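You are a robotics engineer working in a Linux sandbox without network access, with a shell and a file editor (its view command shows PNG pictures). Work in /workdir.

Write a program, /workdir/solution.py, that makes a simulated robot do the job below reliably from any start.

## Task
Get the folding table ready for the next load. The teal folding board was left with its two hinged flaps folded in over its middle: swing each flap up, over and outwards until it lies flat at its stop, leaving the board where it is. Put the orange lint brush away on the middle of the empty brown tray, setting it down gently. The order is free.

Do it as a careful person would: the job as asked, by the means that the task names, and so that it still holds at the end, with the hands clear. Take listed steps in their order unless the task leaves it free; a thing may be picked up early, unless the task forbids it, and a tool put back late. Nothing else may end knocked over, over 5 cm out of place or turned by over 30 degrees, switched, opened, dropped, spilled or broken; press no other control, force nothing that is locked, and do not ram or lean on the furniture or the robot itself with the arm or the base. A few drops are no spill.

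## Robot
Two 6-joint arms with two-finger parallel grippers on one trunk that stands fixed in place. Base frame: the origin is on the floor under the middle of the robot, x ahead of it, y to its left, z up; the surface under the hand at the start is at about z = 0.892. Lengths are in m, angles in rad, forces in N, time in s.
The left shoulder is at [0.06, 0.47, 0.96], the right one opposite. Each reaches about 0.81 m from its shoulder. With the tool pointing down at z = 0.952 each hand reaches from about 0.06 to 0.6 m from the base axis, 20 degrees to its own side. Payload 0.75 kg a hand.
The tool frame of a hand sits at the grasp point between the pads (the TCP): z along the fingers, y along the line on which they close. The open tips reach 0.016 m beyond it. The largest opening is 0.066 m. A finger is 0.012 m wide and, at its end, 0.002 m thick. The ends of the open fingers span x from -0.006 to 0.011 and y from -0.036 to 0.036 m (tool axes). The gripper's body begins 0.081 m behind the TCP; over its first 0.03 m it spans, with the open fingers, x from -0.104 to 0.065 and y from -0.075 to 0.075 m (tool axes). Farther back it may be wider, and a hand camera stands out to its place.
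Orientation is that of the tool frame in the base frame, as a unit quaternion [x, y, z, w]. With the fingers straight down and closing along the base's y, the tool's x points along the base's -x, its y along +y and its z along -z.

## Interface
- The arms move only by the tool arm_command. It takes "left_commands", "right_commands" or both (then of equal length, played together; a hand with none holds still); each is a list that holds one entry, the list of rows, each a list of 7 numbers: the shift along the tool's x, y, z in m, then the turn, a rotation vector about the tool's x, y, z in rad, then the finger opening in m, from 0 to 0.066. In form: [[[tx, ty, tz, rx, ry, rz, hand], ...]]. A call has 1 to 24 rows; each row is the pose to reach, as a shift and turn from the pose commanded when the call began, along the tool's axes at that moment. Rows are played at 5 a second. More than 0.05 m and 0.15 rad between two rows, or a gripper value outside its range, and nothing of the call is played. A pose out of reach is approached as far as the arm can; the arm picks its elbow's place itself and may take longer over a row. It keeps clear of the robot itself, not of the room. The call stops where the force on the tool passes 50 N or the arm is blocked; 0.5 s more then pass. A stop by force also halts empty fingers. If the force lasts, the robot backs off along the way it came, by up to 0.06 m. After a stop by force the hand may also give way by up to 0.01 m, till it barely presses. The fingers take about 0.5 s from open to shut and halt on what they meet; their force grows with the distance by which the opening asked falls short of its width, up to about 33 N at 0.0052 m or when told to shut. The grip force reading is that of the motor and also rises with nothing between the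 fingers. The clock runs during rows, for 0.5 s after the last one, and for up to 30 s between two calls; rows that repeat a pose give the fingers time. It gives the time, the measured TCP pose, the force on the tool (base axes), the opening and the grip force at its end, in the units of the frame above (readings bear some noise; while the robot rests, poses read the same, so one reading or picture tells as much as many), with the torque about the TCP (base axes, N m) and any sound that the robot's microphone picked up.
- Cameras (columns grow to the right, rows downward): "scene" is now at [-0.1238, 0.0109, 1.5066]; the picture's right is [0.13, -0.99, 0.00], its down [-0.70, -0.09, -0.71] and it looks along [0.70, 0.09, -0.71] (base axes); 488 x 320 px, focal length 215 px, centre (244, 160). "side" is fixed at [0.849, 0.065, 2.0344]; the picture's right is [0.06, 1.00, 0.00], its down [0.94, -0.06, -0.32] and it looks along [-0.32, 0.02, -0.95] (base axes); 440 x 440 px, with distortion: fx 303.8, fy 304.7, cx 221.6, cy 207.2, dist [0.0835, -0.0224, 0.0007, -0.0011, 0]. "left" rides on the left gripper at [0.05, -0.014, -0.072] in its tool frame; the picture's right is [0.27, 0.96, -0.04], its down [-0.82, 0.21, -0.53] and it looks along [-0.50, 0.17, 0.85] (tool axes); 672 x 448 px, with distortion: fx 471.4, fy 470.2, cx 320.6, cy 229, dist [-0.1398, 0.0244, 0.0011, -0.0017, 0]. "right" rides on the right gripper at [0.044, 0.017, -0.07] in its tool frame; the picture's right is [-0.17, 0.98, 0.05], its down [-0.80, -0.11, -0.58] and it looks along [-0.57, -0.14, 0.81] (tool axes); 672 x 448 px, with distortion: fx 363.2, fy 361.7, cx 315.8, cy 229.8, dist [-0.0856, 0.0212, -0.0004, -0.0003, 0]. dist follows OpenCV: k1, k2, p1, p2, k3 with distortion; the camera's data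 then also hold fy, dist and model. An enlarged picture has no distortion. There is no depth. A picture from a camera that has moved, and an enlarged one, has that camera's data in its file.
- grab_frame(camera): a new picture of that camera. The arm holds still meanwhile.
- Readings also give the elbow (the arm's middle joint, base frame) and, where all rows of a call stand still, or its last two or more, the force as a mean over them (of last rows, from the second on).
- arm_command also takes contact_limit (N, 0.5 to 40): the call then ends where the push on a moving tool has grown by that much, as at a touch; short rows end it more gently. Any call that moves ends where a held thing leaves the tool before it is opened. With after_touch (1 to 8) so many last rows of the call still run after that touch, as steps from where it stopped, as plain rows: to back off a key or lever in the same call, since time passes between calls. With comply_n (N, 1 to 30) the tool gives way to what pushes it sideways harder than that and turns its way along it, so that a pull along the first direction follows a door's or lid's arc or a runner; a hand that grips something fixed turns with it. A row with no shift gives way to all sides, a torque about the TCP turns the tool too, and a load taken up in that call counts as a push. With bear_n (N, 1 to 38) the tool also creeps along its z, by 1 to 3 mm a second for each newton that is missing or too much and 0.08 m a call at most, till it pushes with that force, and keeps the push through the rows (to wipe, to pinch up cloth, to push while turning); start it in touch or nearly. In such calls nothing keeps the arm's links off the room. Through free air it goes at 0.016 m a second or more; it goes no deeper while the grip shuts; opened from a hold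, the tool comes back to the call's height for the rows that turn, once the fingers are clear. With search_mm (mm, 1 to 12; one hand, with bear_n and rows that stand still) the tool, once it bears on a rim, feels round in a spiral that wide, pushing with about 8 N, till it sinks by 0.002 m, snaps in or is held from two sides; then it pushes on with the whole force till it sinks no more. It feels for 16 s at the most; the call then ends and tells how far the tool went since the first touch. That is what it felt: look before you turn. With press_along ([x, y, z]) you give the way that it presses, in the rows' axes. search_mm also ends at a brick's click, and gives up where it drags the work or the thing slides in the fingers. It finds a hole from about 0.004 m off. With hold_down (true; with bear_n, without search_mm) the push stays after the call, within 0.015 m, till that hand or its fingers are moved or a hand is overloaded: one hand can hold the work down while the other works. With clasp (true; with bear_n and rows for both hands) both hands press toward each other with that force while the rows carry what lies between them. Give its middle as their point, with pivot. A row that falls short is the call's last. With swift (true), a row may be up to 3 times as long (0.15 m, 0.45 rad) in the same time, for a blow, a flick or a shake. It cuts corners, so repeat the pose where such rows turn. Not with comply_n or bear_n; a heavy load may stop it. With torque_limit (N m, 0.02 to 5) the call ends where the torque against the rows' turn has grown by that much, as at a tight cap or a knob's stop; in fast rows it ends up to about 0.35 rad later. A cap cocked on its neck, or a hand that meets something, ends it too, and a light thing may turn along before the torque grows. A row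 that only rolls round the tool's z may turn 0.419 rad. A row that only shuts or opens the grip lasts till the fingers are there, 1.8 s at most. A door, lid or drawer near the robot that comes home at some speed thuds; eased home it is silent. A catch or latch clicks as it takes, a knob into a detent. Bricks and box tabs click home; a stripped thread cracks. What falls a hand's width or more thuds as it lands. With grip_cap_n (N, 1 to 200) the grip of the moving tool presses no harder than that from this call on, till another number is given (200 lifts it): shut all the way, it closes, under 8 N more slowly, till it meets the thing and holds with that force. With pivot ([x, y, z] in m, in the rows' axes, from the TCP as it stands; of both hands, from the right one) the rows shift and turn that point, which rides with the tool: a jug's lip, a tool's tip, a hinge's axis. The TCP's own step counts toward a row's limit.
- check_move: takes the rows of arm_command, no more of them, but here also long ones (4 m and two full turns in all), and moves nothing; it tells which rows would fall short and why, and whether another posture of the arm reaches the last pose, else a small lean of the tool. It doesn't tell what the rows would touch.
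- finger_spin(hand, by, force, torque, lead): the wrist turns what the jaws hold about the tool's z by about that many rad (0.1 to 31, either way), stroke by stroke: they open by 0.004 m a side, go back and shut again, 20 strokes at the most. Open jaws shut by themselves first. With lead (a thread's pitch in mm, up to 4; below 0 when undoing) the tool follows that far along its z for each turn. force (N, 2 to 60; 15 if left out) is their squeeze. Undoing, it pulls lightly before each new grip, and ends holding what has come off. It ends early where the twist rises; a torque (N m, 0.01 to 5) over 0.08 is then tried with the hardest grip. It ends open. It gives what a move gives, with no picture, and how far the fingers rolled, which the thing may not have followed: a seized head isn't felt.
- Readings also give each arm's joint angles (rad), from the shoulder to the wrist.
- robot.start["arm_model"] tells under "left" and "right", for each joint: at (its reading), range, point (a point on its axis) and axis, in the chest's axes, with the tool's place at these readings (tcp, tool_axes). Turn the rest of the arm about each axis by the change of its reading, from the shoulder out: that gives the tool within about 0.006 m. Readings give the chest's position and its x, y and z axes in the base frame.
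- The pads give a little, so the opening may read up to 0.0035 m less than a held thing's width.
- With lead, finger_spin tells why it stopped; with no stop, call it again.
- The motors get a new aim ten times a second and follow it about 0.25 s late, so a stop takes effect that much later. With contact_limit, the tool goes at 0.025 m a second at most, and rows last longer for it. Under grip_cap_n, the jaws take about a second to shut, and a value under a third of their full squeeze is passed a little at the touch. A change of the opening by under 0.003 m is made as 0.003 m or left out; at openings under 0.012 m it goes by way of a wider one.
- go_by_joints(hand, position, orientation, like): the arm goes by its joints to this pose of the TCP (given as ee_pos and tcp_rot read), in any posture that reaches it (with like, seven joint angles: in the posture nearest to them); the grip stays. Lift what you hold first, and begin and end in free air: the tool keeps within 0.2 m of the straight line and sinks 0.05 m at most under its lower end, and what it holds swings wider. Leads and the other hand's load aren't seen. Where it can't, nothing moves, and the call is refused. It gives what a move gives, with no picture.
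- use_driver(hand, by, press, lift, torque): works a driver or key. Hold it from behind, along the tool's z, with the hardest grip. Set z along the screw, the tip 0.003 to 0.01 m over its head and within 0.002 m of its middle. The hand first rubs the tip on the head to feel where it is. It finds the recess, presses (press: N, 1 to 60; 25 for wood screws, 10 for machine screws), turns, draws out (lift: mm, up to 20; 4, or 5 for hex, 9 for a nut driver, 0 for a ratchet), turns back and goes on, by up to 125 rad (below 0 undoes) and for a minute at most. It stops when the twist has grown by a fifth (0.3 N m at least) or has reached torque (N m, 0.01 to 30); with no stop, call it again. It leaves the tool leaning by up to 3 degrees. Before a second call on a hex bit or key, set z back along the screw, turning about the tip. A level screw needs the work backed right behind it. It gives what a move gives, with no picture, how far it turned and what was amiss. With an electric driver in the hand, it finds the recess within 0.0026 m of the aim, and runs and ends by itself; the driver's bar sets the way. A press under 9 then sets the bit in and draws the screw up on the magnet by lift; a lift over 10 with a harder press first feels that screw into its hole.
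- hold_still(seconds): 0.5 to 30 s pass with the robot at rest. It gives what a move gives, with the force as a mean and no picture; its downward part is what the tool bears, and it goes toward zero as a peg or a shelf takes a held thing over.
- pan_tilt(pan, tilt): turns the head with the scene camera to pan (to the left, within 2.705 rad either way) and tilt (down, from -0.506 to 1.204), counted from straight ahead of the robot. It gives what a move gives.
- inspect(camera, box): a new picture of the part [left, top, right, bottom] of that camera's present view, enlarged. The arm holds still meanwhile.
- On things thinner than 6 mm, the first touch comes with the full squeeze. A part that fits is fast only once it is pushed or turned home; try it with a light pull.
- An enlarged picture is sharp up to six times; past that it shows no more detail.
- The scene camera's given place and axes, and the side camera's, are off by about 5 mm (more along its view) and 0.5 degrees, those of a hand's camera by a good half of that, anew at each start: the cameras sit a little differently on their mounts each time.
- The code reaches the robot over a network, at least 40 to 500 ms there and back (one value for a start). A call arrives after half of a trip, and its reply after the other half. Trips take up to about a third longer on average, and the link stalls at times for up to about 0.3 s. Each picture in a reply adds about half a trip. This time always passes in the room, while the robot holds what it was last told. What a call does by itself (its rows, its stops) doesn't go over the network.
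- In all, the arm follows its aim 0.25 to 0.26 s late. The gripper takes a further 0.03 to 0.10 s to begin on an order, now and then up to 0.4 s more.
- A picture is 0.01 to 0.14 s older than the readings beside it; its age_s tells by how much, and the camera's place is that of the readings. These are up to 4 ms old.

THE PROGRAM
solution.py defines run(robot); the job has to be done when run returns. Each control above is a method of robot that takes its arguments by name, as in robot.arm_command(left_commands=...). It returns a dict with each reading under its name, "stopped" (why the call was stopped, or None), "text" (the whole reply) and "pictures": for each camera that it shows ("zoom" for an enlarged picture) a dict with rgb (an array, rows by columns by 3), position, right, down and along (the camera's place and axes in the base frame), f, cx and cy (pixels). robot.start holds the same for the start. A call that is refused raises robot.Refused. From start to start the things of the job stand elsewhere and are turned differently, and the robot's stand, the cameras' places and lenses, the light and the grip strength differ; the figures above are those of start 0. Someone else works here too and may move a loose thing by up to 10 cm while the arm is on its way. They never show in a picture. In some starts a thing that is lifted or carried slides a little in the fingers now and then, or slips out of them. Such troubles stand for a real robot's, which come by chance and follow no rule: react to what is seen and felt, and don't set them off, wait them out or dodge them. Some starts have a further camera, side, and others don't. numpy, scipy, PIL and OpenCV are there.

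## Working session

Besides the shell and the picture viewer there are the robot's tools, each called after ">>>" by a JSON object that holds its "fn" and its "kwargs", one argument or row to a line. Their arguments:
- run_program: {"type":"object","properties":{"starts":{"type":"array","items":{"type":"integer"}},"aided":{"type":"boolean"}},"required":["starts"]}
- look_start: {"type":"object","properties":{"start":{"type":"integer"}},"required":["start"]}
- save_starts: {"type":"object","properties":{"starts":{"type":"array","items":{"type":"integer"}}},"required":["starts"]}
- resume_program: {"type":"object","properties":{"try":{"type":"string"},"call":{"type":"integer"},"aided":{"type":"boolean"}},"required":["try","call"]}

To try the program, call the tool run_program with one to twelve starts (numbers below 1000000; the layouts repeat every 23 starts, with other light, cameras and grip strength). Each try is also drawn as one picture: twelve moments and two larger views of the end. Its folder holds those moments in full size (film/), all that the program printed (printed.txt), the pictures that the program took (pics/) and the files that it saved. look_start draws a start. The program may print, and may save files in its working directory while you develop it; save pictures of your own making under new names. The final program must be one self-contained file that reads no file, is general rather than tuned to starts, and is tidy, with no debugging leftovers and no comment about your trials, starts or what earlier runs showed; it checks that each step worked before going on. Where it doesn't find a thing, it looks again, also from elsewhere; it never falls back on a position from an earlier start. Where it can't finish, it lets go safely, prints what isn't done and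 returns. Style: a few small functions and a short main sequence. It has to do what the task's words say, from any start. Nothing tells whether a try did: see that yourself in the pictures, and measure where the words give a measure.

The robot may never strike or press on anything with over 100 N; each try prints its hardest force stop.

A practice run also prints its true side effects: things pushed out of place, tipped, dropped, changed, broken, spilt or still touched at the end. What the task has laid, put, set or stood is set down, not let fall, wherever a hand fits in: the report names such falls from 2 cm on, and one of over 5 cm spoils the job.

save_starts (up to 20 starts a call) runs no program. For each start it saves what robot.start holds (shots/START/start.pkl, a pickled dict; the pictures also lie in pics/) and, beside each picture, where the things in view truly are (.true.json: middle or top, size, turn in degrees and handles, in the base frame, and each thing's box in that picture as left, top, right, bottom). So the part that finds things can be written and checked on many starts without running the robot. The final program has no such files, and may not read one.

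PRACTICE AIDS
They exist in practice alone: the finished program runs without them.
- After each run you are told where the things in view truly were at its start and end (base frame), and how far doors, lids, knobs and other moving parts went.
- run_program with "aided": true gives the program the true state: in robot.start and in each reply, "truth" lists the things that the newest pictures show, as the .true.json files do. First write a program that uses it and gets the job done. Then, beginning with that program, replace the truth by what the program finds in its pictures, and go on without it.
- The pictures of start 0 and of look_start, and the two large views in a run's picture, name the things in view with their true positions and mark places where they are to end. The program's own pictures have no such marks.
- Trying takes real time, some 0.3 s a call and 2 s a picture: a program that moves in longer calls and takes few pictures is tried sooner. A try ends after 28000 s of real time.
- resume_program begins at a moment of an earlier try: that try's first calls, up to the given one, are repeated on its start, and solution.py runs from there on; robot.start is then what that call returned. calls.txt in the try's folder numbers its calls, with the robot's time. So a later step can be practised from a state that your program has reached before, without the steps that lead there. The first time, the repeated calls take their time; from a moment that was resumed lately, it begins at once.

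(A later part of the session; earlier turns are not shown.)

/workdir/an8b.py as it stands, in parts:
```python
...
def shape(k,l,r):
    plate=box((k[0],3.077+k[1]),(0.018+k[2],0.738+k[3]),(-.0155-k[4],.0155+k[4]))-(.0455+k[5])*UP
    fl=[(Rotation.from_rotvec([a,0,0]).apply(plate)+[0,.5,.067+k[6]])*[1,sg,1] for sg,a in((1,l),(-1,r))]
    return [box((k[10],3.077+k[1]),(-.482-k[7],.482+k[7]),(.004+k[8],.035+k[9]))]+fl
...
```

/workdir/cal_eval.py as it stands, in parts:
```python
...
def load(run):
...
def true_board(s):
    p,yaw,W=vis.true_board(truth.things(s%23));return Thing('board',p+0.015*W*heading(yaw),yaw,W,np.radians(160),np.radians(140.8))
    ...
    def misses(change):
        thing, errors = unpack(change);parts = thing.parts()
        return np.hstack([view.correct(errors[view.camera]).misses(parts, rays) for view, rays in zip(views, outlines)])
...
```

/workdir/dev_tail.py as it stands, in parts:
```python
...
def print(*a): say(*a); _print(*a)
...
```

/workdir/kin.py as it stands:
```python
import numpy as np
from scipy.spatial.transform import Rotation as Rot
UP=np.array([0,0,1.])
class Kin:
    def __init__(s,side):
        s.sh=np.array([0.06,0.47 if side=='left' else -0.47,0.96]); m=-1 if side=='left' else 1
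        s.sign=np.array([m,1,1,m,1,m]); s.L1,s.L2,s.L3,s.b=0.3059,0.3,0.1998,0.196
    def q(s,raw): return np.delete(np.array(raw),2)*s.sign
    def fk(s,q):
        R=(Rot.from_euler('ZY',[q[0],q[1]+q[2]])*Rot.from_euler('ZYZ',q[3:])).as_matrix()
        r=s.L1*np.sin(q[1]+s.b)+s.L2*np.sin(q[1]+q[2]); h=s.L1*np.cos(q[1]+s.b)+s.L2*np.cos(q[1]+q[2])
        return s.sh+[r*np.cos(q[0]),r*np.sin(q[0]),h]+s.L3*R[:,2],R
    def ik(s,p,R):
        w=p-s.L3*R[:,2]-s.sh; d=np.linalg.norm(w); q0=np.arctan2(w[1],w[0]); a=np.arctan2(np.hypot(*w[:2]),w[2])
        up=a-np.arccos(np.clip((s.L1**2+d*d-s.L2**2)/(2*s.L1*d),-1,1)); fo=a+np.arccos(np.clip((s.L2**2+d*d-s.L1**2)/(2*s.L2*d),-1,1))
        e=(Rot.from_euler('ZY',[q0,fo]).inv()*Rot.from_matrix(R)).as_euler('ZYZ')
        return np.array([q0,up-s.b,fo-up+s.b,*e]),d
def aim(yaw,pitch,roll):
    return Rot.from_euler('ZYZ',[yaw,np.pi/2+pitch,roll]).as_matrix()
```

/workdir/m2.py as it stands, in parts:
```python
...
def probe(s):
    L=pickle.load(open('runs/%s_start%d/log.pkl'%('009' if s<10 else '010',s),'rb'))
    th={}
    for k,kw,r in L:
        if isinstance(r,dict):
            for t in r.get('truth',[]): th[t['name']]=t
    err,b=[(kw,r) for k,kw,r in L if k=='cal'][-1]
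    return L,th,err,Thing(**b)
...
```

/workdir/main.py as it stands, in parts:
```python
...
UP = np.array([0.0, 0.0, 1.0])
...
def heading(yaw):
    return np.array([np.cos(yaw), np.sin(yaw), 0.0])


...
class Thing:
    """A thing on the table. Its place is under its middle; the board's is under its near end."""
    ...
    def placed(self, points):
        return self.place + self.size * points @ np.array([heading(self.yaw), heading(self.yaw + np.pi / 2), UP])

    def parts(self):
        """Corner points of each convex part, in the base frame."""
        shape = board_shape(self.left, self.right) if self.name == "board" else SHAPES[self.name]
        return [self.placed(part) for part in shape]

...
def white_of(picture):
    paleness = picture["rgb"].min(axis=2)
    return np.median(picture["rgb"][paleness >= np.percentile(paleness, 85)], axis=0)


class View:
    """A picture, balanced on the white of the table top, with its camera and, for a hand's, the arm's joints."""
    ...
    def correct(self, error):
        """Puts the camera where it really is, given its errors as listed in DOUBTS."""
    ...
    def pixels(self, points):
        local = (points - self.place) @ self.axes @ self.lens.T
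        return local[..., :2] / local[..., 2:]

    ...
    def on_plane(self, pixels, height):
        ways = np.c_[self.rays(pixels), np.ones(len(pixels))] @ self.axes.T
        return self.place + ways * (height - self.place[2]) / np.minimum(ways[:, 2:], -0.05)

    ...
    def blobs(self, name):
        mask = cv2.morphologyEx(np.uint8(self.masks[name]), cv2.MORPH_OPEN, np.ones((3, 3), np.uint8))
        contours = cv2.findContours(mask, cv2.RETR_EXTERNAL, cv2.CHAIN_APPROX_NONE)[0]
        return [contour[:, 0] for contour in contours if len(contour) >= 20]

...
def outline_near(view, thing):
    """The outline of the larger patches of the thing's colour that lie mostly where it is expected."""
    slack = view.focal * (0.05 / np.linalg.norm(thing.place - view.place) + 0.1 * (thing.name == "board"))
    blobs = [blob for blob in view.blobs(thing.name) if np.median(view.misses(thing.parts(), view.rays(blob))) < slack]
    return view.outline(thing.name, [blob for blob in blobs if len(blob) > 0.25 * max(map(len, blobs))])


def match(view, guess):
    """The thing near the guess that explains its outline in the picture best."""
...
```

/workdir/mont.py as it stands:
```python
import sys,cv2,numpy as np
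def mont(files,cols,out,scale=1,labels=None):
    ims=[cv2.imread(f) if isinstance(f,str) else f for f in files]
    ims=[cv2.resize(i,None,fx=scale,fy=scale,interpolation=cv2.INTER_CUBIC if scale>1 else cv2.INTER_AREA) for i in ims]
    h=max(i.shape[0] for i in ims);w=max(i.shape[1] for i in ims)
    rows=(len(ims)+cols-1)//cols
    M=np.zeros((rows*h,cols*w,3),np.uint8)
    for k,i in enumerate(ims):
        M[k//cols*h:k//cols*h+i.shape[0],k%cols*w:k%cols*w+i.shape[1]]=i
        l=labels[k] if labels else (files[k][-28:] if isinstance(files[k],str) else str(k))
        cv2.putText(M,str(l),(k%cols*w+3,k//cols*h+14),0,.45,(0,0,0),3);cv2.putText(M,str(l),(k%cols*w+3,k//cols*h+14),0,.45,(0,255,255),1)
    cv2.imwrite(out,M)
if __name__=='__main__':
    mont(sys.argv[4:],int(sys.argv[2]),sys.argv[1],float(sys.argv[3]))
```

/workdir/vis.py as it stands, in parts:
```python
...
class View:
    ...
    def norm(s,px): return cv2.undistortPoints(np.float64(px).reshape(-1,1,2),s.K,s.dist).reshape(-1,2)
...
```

View /workdir/v/p.png

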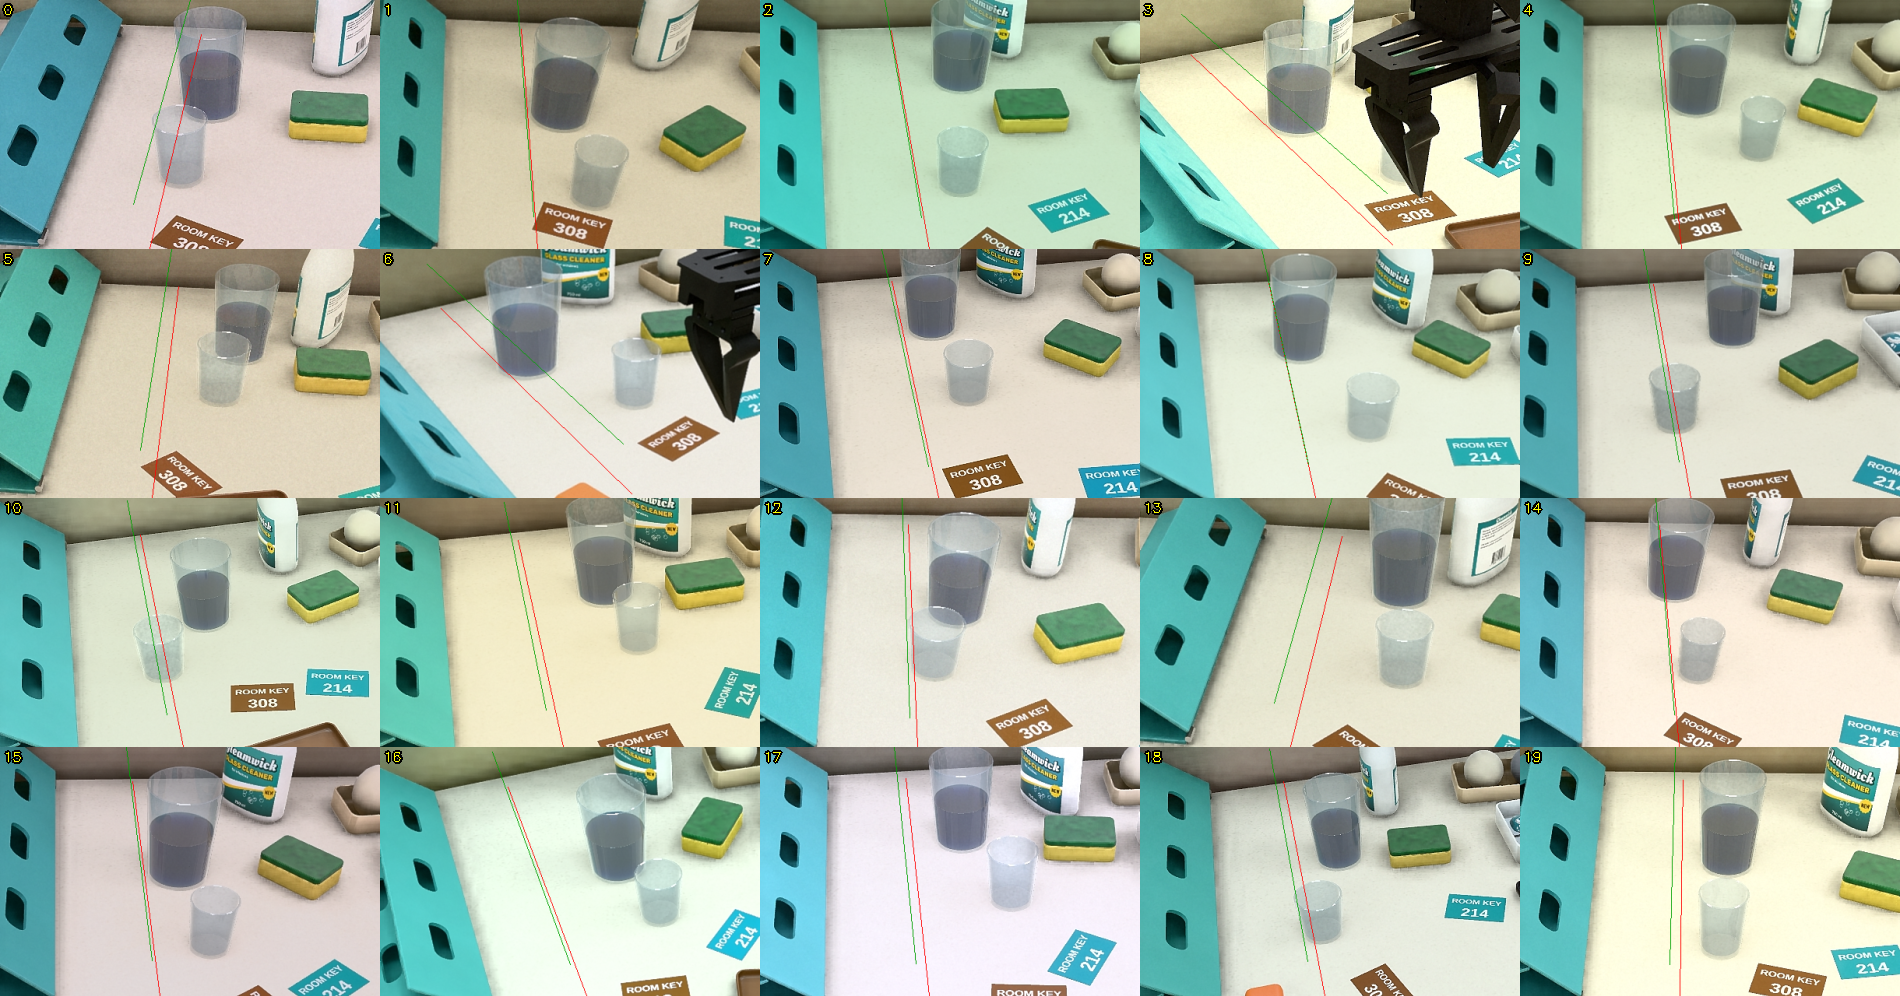

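```bash
cd /workdir && cat > m3.py <<'E'
from m2 import *
np.set_printoptions(precision=4,suppress=True,linewidth=200)
ims=[]
for s in range(20):
    L,th,err,b=probe(s)
    r=[r for k,kw,r in L if k=='inspect'][-1];pic=r['pictures']['zoom']
    w=white_of([r for k,kw,r in L if k=='grab_frame' and kw['camera']=='scene'][-1]['pictures']['scene'])
    v=View('scene',pic,w,None).correct(err['scene'])
    red=v.image[...,0]
    hue,sat,val=cv2.split(cv2.cvtColor(v.image,cv2.COLOR_RGB2HSV))
    bg=np.median(v.image[(sat<0.1)&(val>0.7)],axis=0)
    rel=v.image/bg
    tint=rel[...,2]/rel[...,0]
    c=th.get('dosing cup')
    if c:
        p=v.pixels(np.array(c['centre'])-0.02*UP).astype(int)
        print(s,'bg',bg,'cup',np.median(rel[p[1]-8:p[1]+8,p[0]-8:p[0]+8].reshape(-1,3),0),'tint sd',tint[(sat<0.1)&(val>0.7)&(abs(rel[...,0]-1)<.03)].std())
    a=np.uint8(np.clip((tint-0.95)/0.25,0,1)*255);bb=np.uint8(np.clip((rel[...,0]-0.6)/0.5,0,1)*255)
    ims.append(cv2.resize(cv2.cvtColor(np.hstack([a,bb]),cv2.COLOR_GRAY2BGR),None,fx=.45,fy=.45,interpolation=cv2.INTER_AREA))
mont(ims,4,'v/p.png',1.0,list(range(20)))
st=pickle.load(open('shots/10/start.pkl','rb'));print([j['range'] for j in st['arm_model']['right']['joints']] if 'joints' in st['arm_model']['right'] else st['arm_model']['right']);print([k for k in st])
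L=pickle.load(open('runs/008_start0/log.pkl','rb'));o=None
for k,kw,r in L:
    if isinstance(r,dict):
        for t in r.get('truth',[]):
            if t['name']=='dosing cup' and t!=o: print(r['t'],t);o=t
E
python3 m3.py
```

```text
0 bg [0.9908 0.9921 0.9832] cup [0.7249 0.7761 0.8129] tint sd 0.014772646
1 bg [0.965  0.9652 0.9527] cup [0.6815 0.7208 0.7579] tint sd 0.0167331
2 bg [0.988  0.9901 0.9753] cup [0.7204 0.7736 0.8179] tint sd 0.0108650625
3 bg [0.9956 0.9951 0.9577] cup [0.2406 0.2385 0.2017] tint sd 0.024065511
4 bg [0.9512 0.9549 0.9521] cup [0.6947 0.7388 0.7615] tint sd 0.011363271
7 bg [0.9686 0.9725 0.9572] cup [0.6952 0.738  0.7792] tint sd 0.009304732
8 bg [0.9971 0.9988 0.9843] cup [0.7358 0.7741 0.8052] tint sd 0.012859192
9 bg [0.9726 0.973  0.9637] cup [0.6691 0.7055 0.7354] tint sd 0.0088404035
10 bg [0.9699 0.9715 0.9604] cup [0.7764 0.8237 0.8582] tint sd 0.013192831
11 bg [0.9948 0.9956 0.9786] cup [0.7595 0.8004 0.842 ] tint sd 0.013349659
12 bg [0.9782 0.9738 0.9648] cup [0.7741 0.8176 0.8591] tint sd 0.011843792
13 bg [0.9609 0.9621 0.9505] cup [0.7407 0.7848 0.824 ] tint sd 0.014812902
14 bg [0.9829 0.9705 0.9613] cup [0.6884 0.7278 0.7661] tint sd 0.010302312
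15 bg [0.9893 0.9761 0.963 ] cup [0.7352 0.7791 0.8144] tint sd 0.01722416
16 bg [0.9461 0.9956 0.9444] cup [0.7222 0.7726 0.8107] tint sd 0.011522913
17 bg [0.9845 0.9836 0.9799] cup [0.7751 0.8274 0.8619] tint sd 0.0076727606
18 bg [0.9638 0.9685 0.9597] cup [0.7117 0.7583 0.7927] tint sd 0.016311256
19 bg [0.9936 0.984  0.9532] cup [0.7529 0.789  0.8229] tint sd 0.023385124
{'at': [0.95696, 0.56025, 0.0, 0.83671, -0.0007, 1.76104, 0.95504], 'range': [[-3.05433, 3.05433], [-1.81514, 1.22173], [0.0, 0.0], [0.03491, 3.10669], [-3.05433, 3.05433], [-1.8326, 2.19911], [-3.05433, 3.05433]], 'point': [[0.06, -0.47, -0.048], [0.06, -0.47, 0.0], [0.06, -0.47, 0.0], [0.1809, -0.2984, 0.2225], [0.2944, -0.1374, 0.2571], [0.3511, -0.0569, 0.2744], [0.3502, -0.0584, 0.1696]], 'axis': [[0.0, 0.0, 1.0], [-0.8174, 0.576, 0.0], [0.0, 0.0, 0.0], [-0.8174, 0.576, 0.0], [0.5674, 0.8051, 0.173], [-0.8174, 0.5761, -0.0006], [-0.009, -0.0138, -0.9999]], 'slides': [False, False, False, False, False, False, False], 'tcp': [0.3494, -0.0597, 0.0747], 'tool_axes': [[-1.0, -0.0009, 0.0082], [-0.001, 0.9999, -0.0138], [-0.0082, -0.0138, -0.9999]]}
['stopped', 'text', 't', 'left_ee_pos', 'left_tcp_rot', 'left_wrist_force', 'left_ft_torque', 'left_gripper_width', 'left_grasp_force', 'left_joint angles', 'left_elbow', 'right_ee_pos', 'right_tcp_rot', 'right_wrist_force', 'right_ft_torque', 'right_gripper_width', 'right_grasp_force', 'right_joint angles', 'right_elbow', 'chest position', 'chest axes', 'head pan, tilt', 'pictures', 'arm_model']
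14.1 {'name': 'dosing cup', 'centre': [0.738, 0.156, 0.93], 'size': [0.065, 0.063, 0.077], 'yaw': 114.0, 'tilt': 0, 'foot_top_z': [0.892, 0.969]}
297.0 {'name': 'dosing cup', 'centre': [0.739, 0.147, 0.93], 'size': [0.065, 0.063, 0.077], 'yaw': 111.0, 'tilt': 0, 'foot_top_z': [0.892, 0.969]}
299.6 {'name': 'dosing cup', 'centre': [0.74, 0.142, 0.93], 'size': [0.065, 0.063, 0.077], 'yaw': 108.0, 'tilt': 0, 'foot_top_z': [0.892, 0.969]}
```

View /workdir/v/p.png

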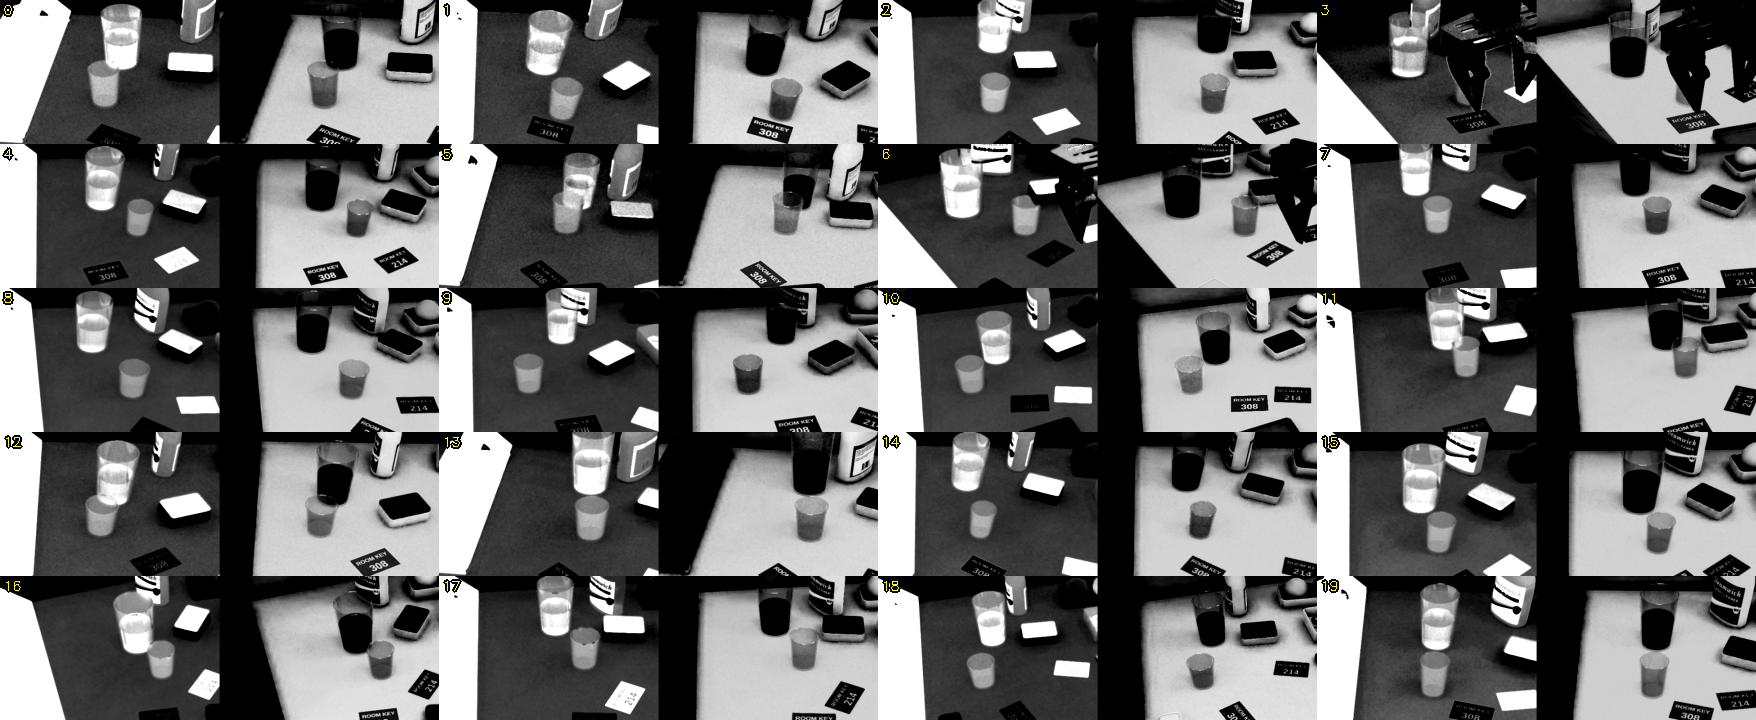

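```bash
cd /workdir && cat > m4.py <<'E'
from m2 import *
from cal_eval import true_board
np.set_printoptions(precision=1,suppress=True,linewidth=200)
ims=[]
for s in range(20):
    L,th,err,b=probe(s);T=true_board(s)
    r=[r for k,kw,r in L if k=='inspect'][-1];pic=r['pictures']['zoom']
    ov=[r for k,kw,r in L if k=='grab_frame' and kw['camera']=='scene'][-1]['pictures']['scene'];w=white_of(ov)
    v=View('scene',pic,w,None).correct(err['scene'])
    red,_,blue=cv2.split(v.image)
    v.masks['cup']=(abs(red-0.7)<0.18)&(abs(blue/red-1.12)<0.1)
    c=th.get('dosing cup');out=[]
    loc=lambda b,p:np.array([(p-b.place[:2])@heading(b.yaw)[:2],-(p-b.place[:2])@heading(b.yaw+np.pi/2)[:2]-1.229*b.size])*1e3
    for blob in v.blobs('cup'):
        g=v.on_plane(blob,b.place[2])[:,:2];d=np.linalg.norm(g-v.place[:2],axis=1)
        m,rad=cv2.minEnclosingCircle(np.float32(g[d<d.min()+0.028]))
        if 0.018<rad<0.032 and cv2.contourArea(np.float32(g))>0.003: out.append((loc(b,np.array(m)),round(rad*1e3,1),round(cv2.contourArea(np.float32(g)),4)))
    print(s,'yaw %.1f'%np.degrees(b.yaw),loc(T,np.array(c['centre'][:2])) if c else None,c and c['size'][1],out)
    o=View('scene',ov,w,None).correct(err['scene']);px=o.pixels(b.placed(np.array([1.0,1.1,0.1]))).astype(int);x0,y0=max(px[0]-58,0),px[1]-36;k=3
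    im=cv2.resize(ov['rgb'][y0:y0+72,x0:x0+116,::-1],None,fx=k,fy=k,interpolation=cv2.INTER_CUBIC)
    q=(o.pixels(b.placed(np.array([[0,1.229,0],[0,.5,0],[3.04,.5,0],[3.04,1.229,0]])))-[x0,y0]+.5)*k
    cv2.polylines(im,[np.int32(q)],True,(0,0,255),1);ims.append(im)
mont(ims,5,'v/p.png',1.0,list(range(20)))
E
python3 m4.py
```

```text
0 yaw 0.8 [147.4  15.0] 0.063 [(array([153.2,  15.2]), 25.5, 0.0086)]
1 yaw 2.2 [106.8  68.6] 0.059 [(array([110.4,  67.6]), 24.5, 0.0069)]
2 yaw 6.0 [124.5  51.5] 0.06 [(array([129.2,  50.1]), 24.3, 0.0049)]
3 yaw -4.8 [119.7  97.6] 0.065 []
4 yaw -5.9 [196.1 110.3] 0.055 [(array([199.8, 109.8]), 23.0, 0.0066)]
5 yaw 6.1 None None [(array([244.1,  74.9]), 27.3, 0.0257)]
6 yaw -2.1 None None [(array([185.4, 117.9]), 24.8, 0.0088)]
7 yaw 0.9 [196.4  68.5] 0.062 [(array([203.2,  67.9]), 25.6, 0.0078)]
8 yaw 4.5 [135.1  85.8] 0.063 [(array([138.4,  84.4]), 24.9, 0.0039)]
9 yaw -2.1 [164.7  -0.5] 0.063 [(array([170.4,  -1.7]), 25.2, 0.0086), (array([510.5,  96.5]), 18.6, 0.0065)]
10 yaw -0.3 [157.9  -3.9] 0.062 [(array([161.6,  -4.6]), 24.6, 0.0039)]
11 yaw -1.1 [192.5 123.1] 0.06 [(array([194.8, 123.3]), 23.9, 0.0088)]
12 yaw 4.7 [152.0  23.2] 0.064 [(array([156.6,  22.6]), 25.0, 0.0036)]
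13 yaw 0.9 [162.2 116.4] 0.069 [(array([167.8, 116.6]), 27.9, 0.0063)]
14 yaw -0.4 [150.2  33.0] 0.054 [(array([155.5,  31.3]), 22.4, 0.0061)]
15 yaw 1.4 [110.5  73.1] 0.06 [(array([117.4,  72.6]), 23.3, 0.0046)]
16 yaw 5.7 [108.8 127.6] 0.058 [(array([112.7, 127.2]), 24.4, 0.007), (array([204.5,  79.9]), 19.9, 0.0096)]
17 yaw -6.8 [173.9 113.5] 0.06 [(array([180.1, 112.6]), 24.3, 0.0054)]
18 yaw -2.7 [119.5  15.8] 0.06 [(array([122.4,  13.6]), 24.4, 0.0063)]
19 yaw -6.4 [108.4  48.4] 0.057 [(array([117.0,  47.7]), 22.1, 0.0041)]
```

View /workdir/v/p.png

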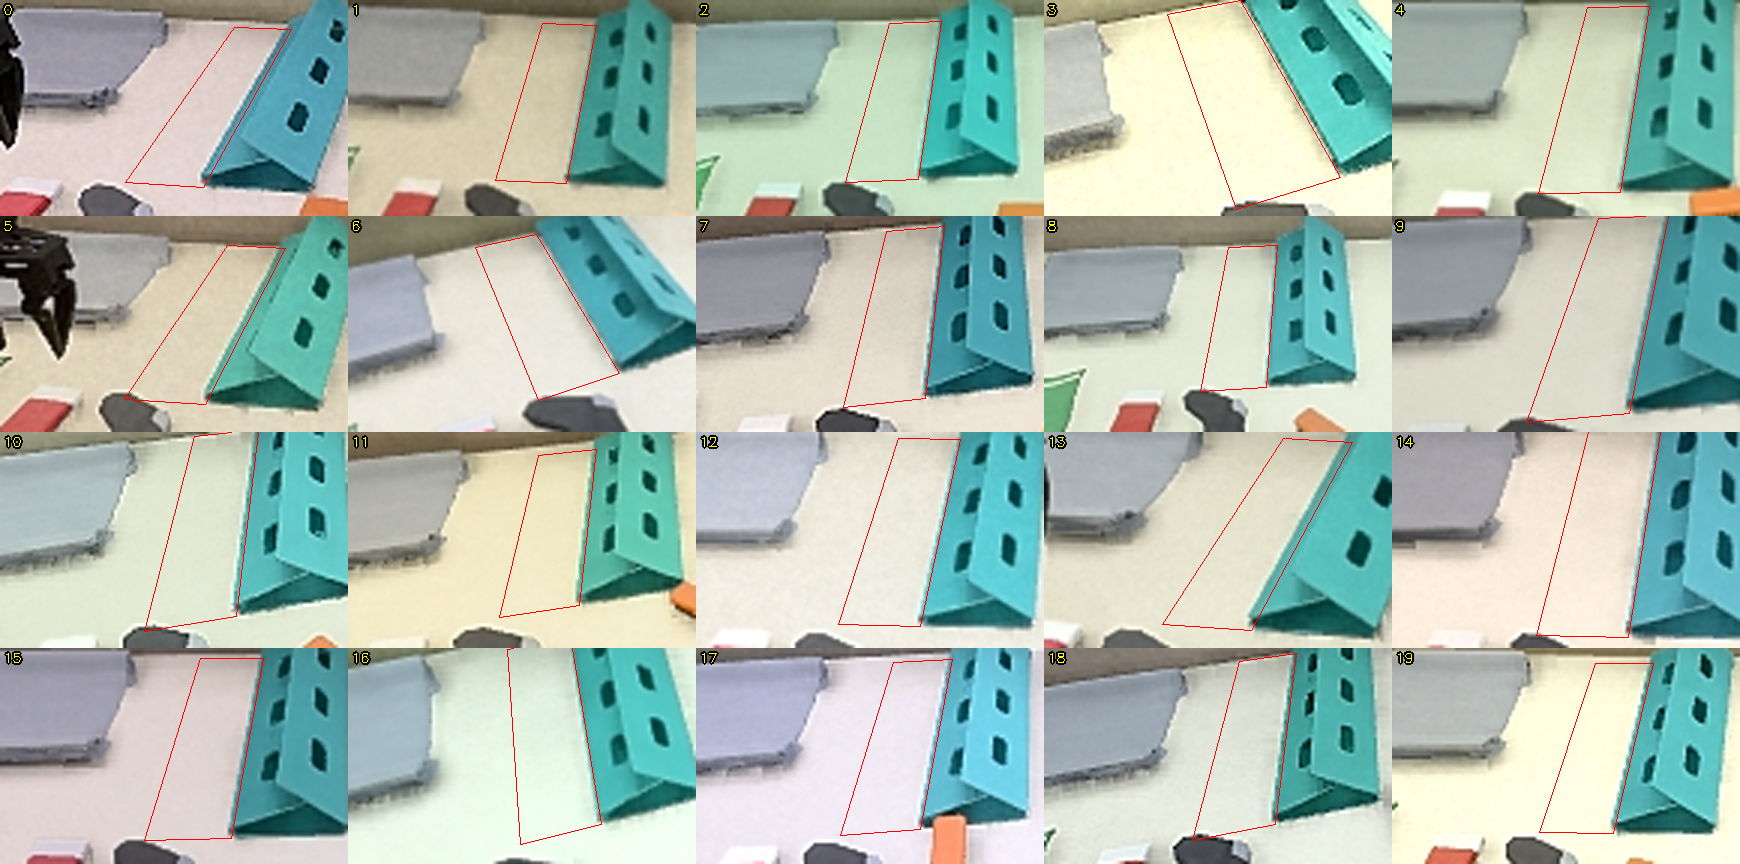

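```bash
cd /workdir && grep -l check_move *.py; grep -n "0\.52\|elbow" kin.py p2_motion.py | head; grep -h -i "out of reach\|falls short\|would fall" runs/*/printed.txt | cut -c1-250 | sort | uniq -c | sort -rn | head -8; cat > m5.py <<'E'
from m2 import *
ims=[]
for s in range(20):
    L,th,err,b=probe(s);last=None;done=set()
    for k,kw,r in L:
        if k=='grab_frame' and kw['camera']=='scene': w=white_of(r['pictures']['scene']);last=None
        if k=='inspect': last=r['pictures']['zoom']
        if k=='match' and last is not None and r['name'] in('tray','brush'):
            v=View('scene',last,w,None).correct(err['scene']);t=Thing(**r)
            m=np.zeros(v.image.shape[:2],np.uint8);cv2.fillConvexPoly(m,cv2.convexHull(np.int32(v.pixels(t.parts()[0]))),1);m=cv2.erode(m,np.ones((9,9)))>0
            H=cv2.cvtColor(v.image,cv2.COLOR_RGB2HSV)[m];q=lambda a:' '.join('%.2f'%x for x in np.percentile(a,[2,50,98]))
            share=np.mean(abs(v.misses(t.parts(),outline_near(v,t)))<3)
            print('%2d %-5s h %s | s %s | v %s | viv %s | cover %.2f share %.2f'%(s,t.name,np.percentile(H[:,0],[2,50,98]).round(),q(H[:,1]),q(H[:,2]),q(H[:,2]*(1+H[:,1])),v.masks[t.name][m].mean(),share))
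            if share<0.93: ims+=[last['rgb'][:,:,::-1],np.uint8(np.dstack([v.masks['robot'],v.masks['tray'],v.masks['brush']]))*255]
mont(ims,4,'v/p.png',0.8,list(range(len(ims))))
E
python3 m5.py
```

```text
p2_motion.py:10:    waist, lift, elbow, *wrist = np.atleast_2d(joints).T[:6]
p2_motion.py:11:    upper_arm, forearm = (Rotation.from_euler("ZY", np.c_[waist, lift + bend]) for bend in (CRANK, elbow))
      1 left hand would fall short: row 2 (row 2: joint 5 at its end (1 is at the shoulder); short by 0.408 m and 0.0 rad; no clear posture reaches the last pose from here)
      1 keys ['stopped', 'text', 'left hand would fall short', 'truth', 'pictures'] pics {}
 0 tray  h [23. 28. 31.] | s 0.32 0.54 0.71 | v 0.36 0.55 0.59 | viv 0.61 0.85 0.87 | cover 1.00 share 0.99
 0 brush h [19. 22. 27.] | s 0.53 0.64 0.84 | v 0.74 0.97 0.99 | viv 1.20 1.59 1.71 | cover 0.98 share 0.97
 1 tray  h [24. 28. 33.] | s 0.37 0.54 0.82 | v 0.37 0.58 0.62 | viv 0.65 0.89 0.92 | cover 1.00 share 0.99
 1 brush h [23. 26. 30.] | s 0.55 0.68 0.93 | v 0.92 1.06 1.08 | viv 1.64 1.78 1.96 | cover 1.00 share 1.00
 2 tray  h [22. 25. 31.] | s 0.38 0.49 0.80 | v 0.36 0.60 0.63 | viv 0.65 0.89 0.92 | cover 1.00 share 0.99
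 2 brush h [20. 24. 30.] | s 0.50 0.69 0.93 | v 0.78 1.09 1.10 | viv 1.30 1.84 2.00 | cover 0.99 share 0.97
 3 tray  h [21. 25. 31.] | s 0.32 0.50 0.80 | v 0.35 0.64 0.67 | viv 0.63 0.95 1.00 | cover 1.00 share 0.72
 3 brush h [23. 26. 32.] | s 0.45 0.58 0.88 | v 0.73 0.99 1.00 | viv 1.20 1.56 1.73 | cover 0.98 share 0.97
 4 tray  h [20. 26. 30.] | s 0.30 0.51 0.72 | v 0.35 0.56 0.59 | viv 0.60 0.85 0.87 | cover 1.00 share 0.98
 4 brush h [18. 24. 28.] | s 0.45 0.67 0.80 | v 0.76 1.02 1.04 | viv 1.23 1.69 1.75 | cover 0.98 share 0.97
 5 tray  h [15. 23. 27.] | s 0.26 0.48 0.72 | v 0.41 0.64 0.68 | viv 0.68 0.95 0.98 | cover 1.00 share 0.78
 5 brush h [14. 17. 26.] | s 0.50 0.58 0.90 | v 0.90 1.08 1.10 | viv 1.61 1.71 1.88 | cover 1.00 share 1.00
 6 tray  h [21. 24. 30.] | s 0.36 0.51 0.82 | v 0.35 0.61 0.65 | viv 0.61 0.92 0.96 | cover 1.00 share 0.98
 6 brush h [23. 26. 33.] | s 0.50 0.61 0.87 | v 0.79 1.00 1.01 | viv 1.43 1.60 1.74 | cover 1.00 share 0.99Traceback (most recent call last):
  File "/workdir/m5.py", line 12, in <module>
    share=np.mean(abs(v.misses(t.parts(),outline_near(v,t)))<3)
                                         ~~~~~~~~~~~~^^^^^
  File "/workdir/main.py", line 274, in outline_near
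    return view.outline(thing.name, [blob for blob in blobs if len(blob) > 0.25 * max(map(len, blobs))])
           ~~~~~~~~~~~~^^^^^^^^^^^^^^^^^^^^^^^^^^^^^^^^^^^^^^^^^^^^^^^^^^^^^^^^^^^^^^^^^^^^^^^^^^^^^^^^^
  File "/workdir/main.py", line 209, in outline
    raise Failed(f"the {name} is not where it was expected")
main.Failed: the tray is not where it was expected
```

View /workdir/v/p.png

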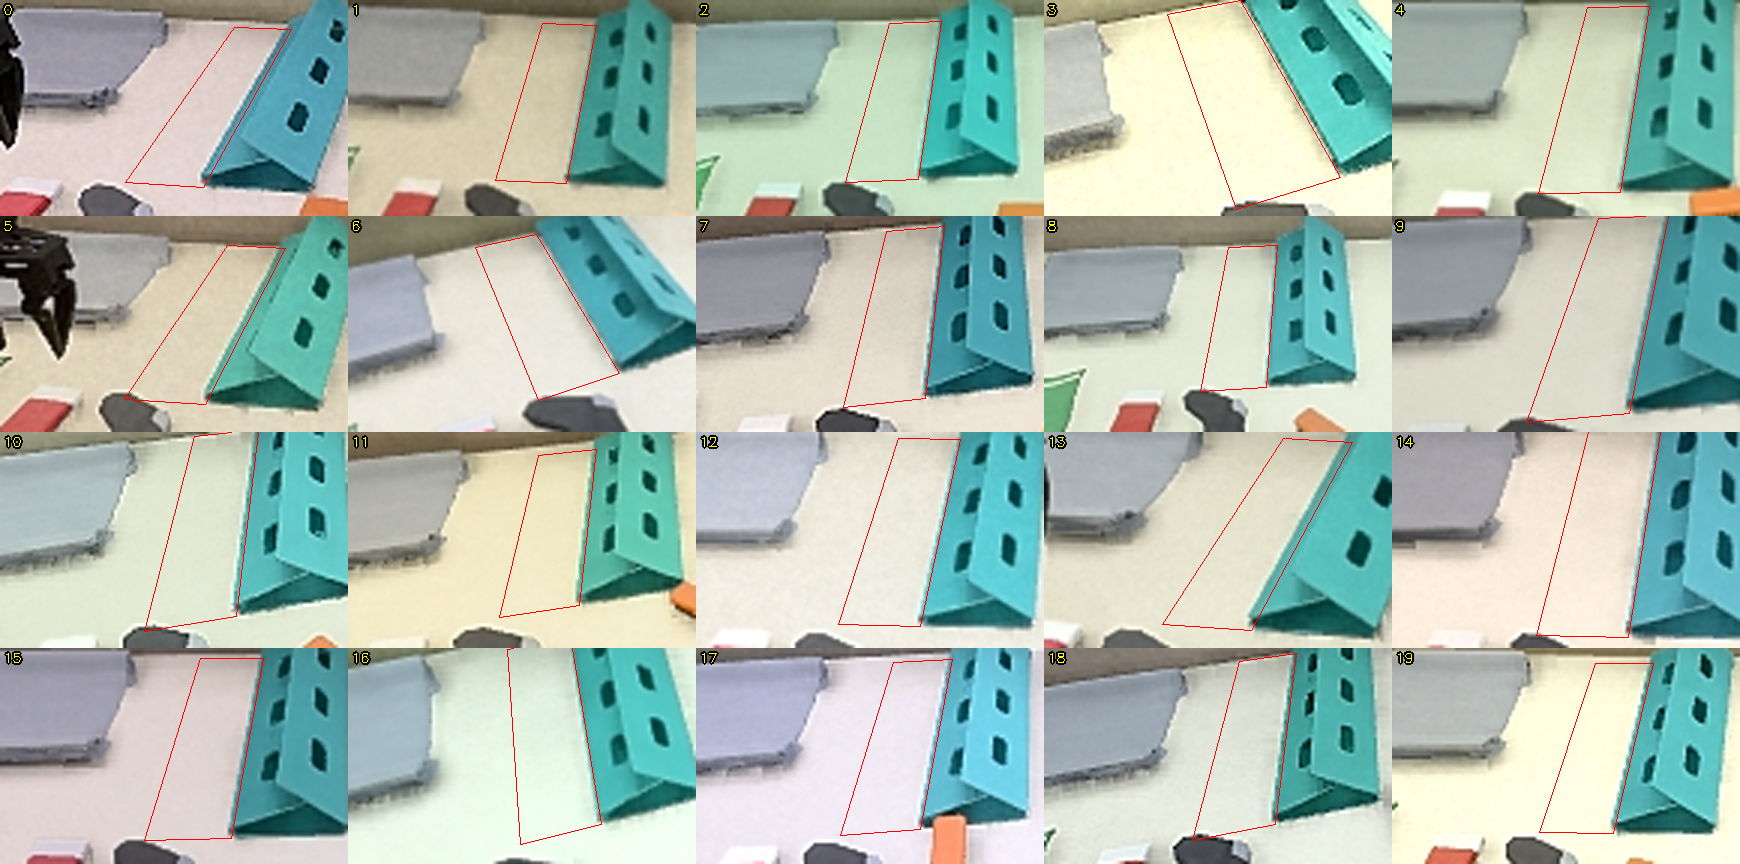

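```bash
cd /workdir && sed -i "s/        if k=='match' and last is not None and r\['name'\] in('tray','brush'):/        if k=='match' and last is not None and r['name'] in('tray','brush') and np.allclose(kw[2][:,2],last['along'],atol=0.03):/" m5.py && python3 m5.py | awk '{print $1,$2,$(NF-7),$(NF-6),$(NF-5),$(NF-2),$NF}' | paste - - ; grep -h "match" runs/0{09,10}_start*/dev.txt | grep -v "share 1.00\|share 0.9[5-9]" | cut -c1-130; grep -n "check_move" -A3 runs/001*/calls.txt | head -20; ls runs | head -5
```

```text
0 tray 0.61 0.85 0.87 1.00 0.99	0 brush 1.20 1.59 1.71 0.98 0.97
1 tray 0.65 0.89 0.92 1.00 0.99	1 brush 1.64 1.78 1.96 1.00 1.00
2 tray 0.65 0.89 0.92 1.00 0.99	2 brush 1.30 1.84 2.00 0.99 0.97
3 tray 0.63 0.95 1.00 1.00 0.72	3 brush 1.20 1.56 1.73 0.98 0.97
4 tray 0.60 0.85 0.87 1.00 0.98	4 brush 1.23 1.69 1.75 0.98 0.97
5 tray 0.68 0.95 0.98 1.00 0.78	5 brush 1.61 1.71 1.88 1.00 1.00
6 tray 0.61 0.92 0.96 1.00 0.98	6 brush 1.43 1.60 1.74 1.00 0.99
   match tray [ 0.4124 -0.7703  0.9234] yaw 75.4 size 0.1985 cost 107.2 share 0.72
   match tray [0.5173 0.0678 0.9085] yaw -70.9 size 0.2209 cost 78.2 share 0.78
   match tray [0.5937 0.8829 0.8363] yaw 47.9 size 0.2021 cost 8.8 share 0.78
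   match failed: nothing in view has the shape of the tray
   match tray [ 0.4621 -0.195   0.8082] yaw 9.4 size 0.1923 cost 148.5 share 0.70
   match tray [ 0.4513 -0.2311  0.8755] yaw -88.9 size 0.1886 cost 120.8 share 0.70
   match tray [0.7716 1.007  0.8209] yaw 46.8 size 0.2017 cost 3.3 share 0.91
   match failed: nothing in view has the shape of the tray
   match tray [ 0.3849 -0.2657  0.8257] yaw 61.8 size 0.2038 cost 115.0 share 0.73
   match brush [0.491  0.4065 0.8267] yaw -2.0 size 0.1482 cost 13.6 share 0.81
   match failed: nothing in view has the shape of the brush
002_start0
003_start0
004_start0
004_start4
004_start7Traceback (most recent call last):
  File "/workdir/m5.py", line 12, in <module>
    share=np.mean(abs(v.misses(t.parts(),outline_near(v,t)))<3)
                                         ~~~~~~~~~~~~^^^^^
  File "/workdir/main.py", line 274, in outline_near
    return view.outline(thing.name, [blob for blob in blobs if len(blob) > 0.25 * max(map(len, blobs))])
           ~~~~~~~~~~~~^^^^^^^^^^^^^^^^^^^^^^^^^^^^^^^^^^^^^^^^^^^^^^^^^^^^^^^^^^^^^^^^^^^^^^^^^^^^^^^^^
  File "/workdir/main.py", line 209, in outline
    raise Failed(f"the {name} is not where it was expected")
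main.Failed: the tray is not where it was expected
grep: runs/001*/calls.txt: No such file or directory
```

View /workdir/v/p.png

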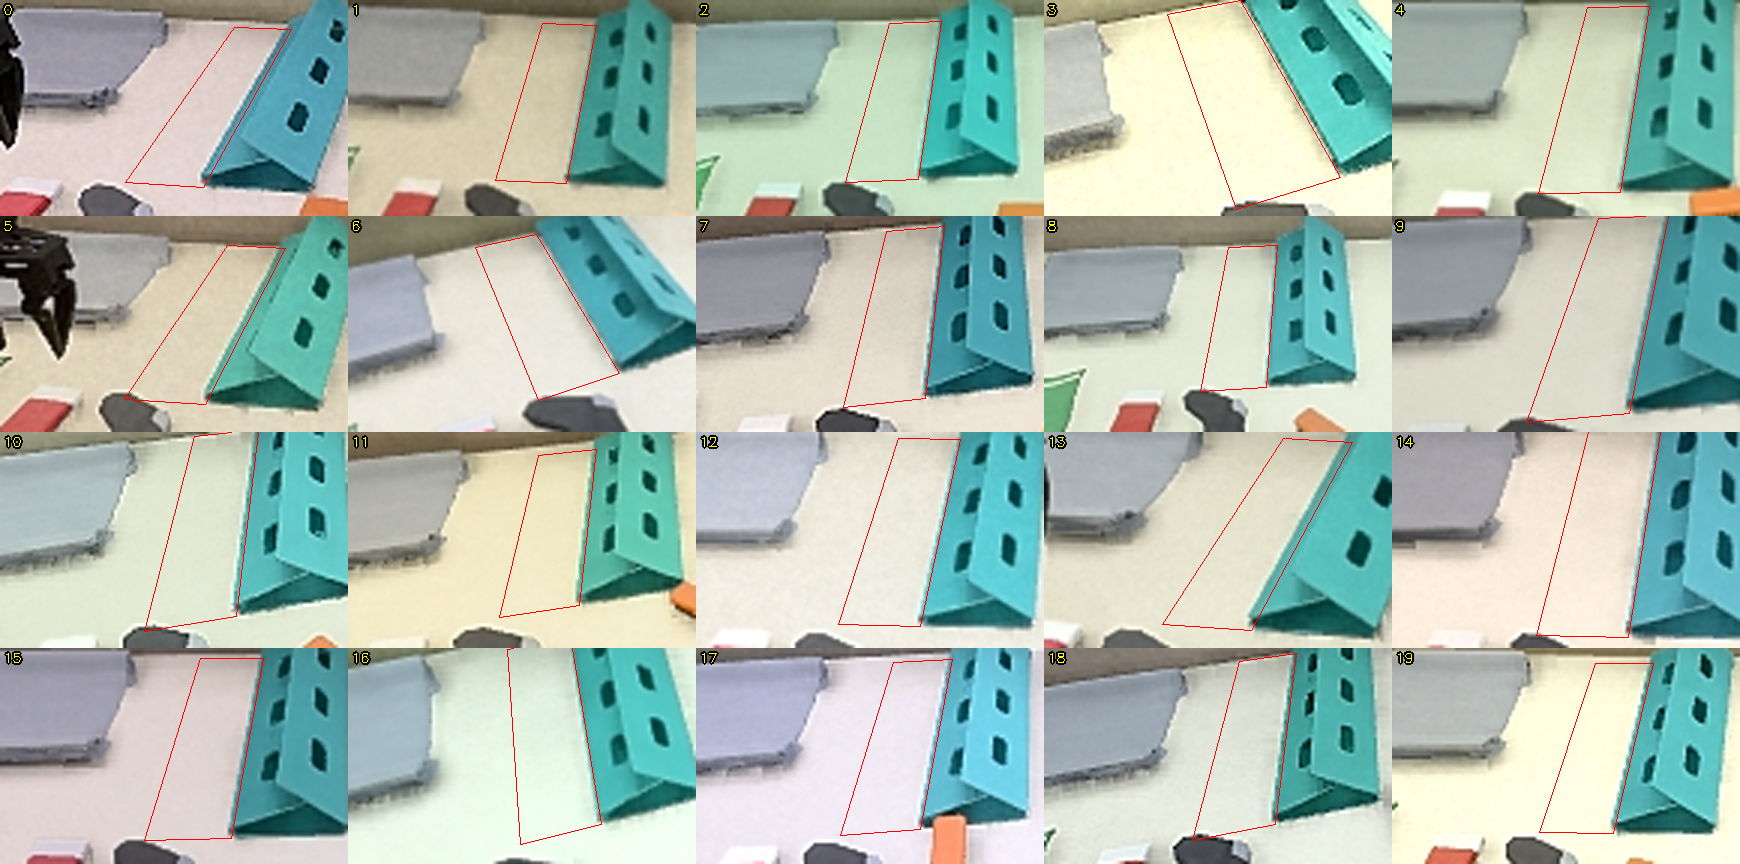

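```bash
cd /workdir && cat > m5.py <<'E'
from m2 import *
ims=[];lab=[]
for s in range(20):
    L,th,err,b=probe(s);last=None;prev=None
    for k,kw,r in L:
        if k=='grab_frame' and kw['camera']=='scene': w=white_of(r['pictures']['scene']);prev=None
        if k=='match': prev=Thing(**r)
        if k=='inspect' and prev and prev.name!='board':
            last=r['pictures']['zoom'];v=View('scene',last,w,None).correct(err['scene'])
            try: t=match(v,prev);share=np.mean(abs(v.misses(t.parts(),outline_near(v,t)))<3)
            except Failed: share=0
            if share<0.93: ims+=[last['rgb'][:,:,::-1],np.uint8(np.dstack([v.masks['robot'],v.masks['tray'],v.masks['brush']]))*255];lab+=['%d %s %.2f'%(s,prev.name,share),'']
mont(ims,6,'v/p.png',0.6,lab)
E
python3 m5.py && echo ok
```

```text
ok
```

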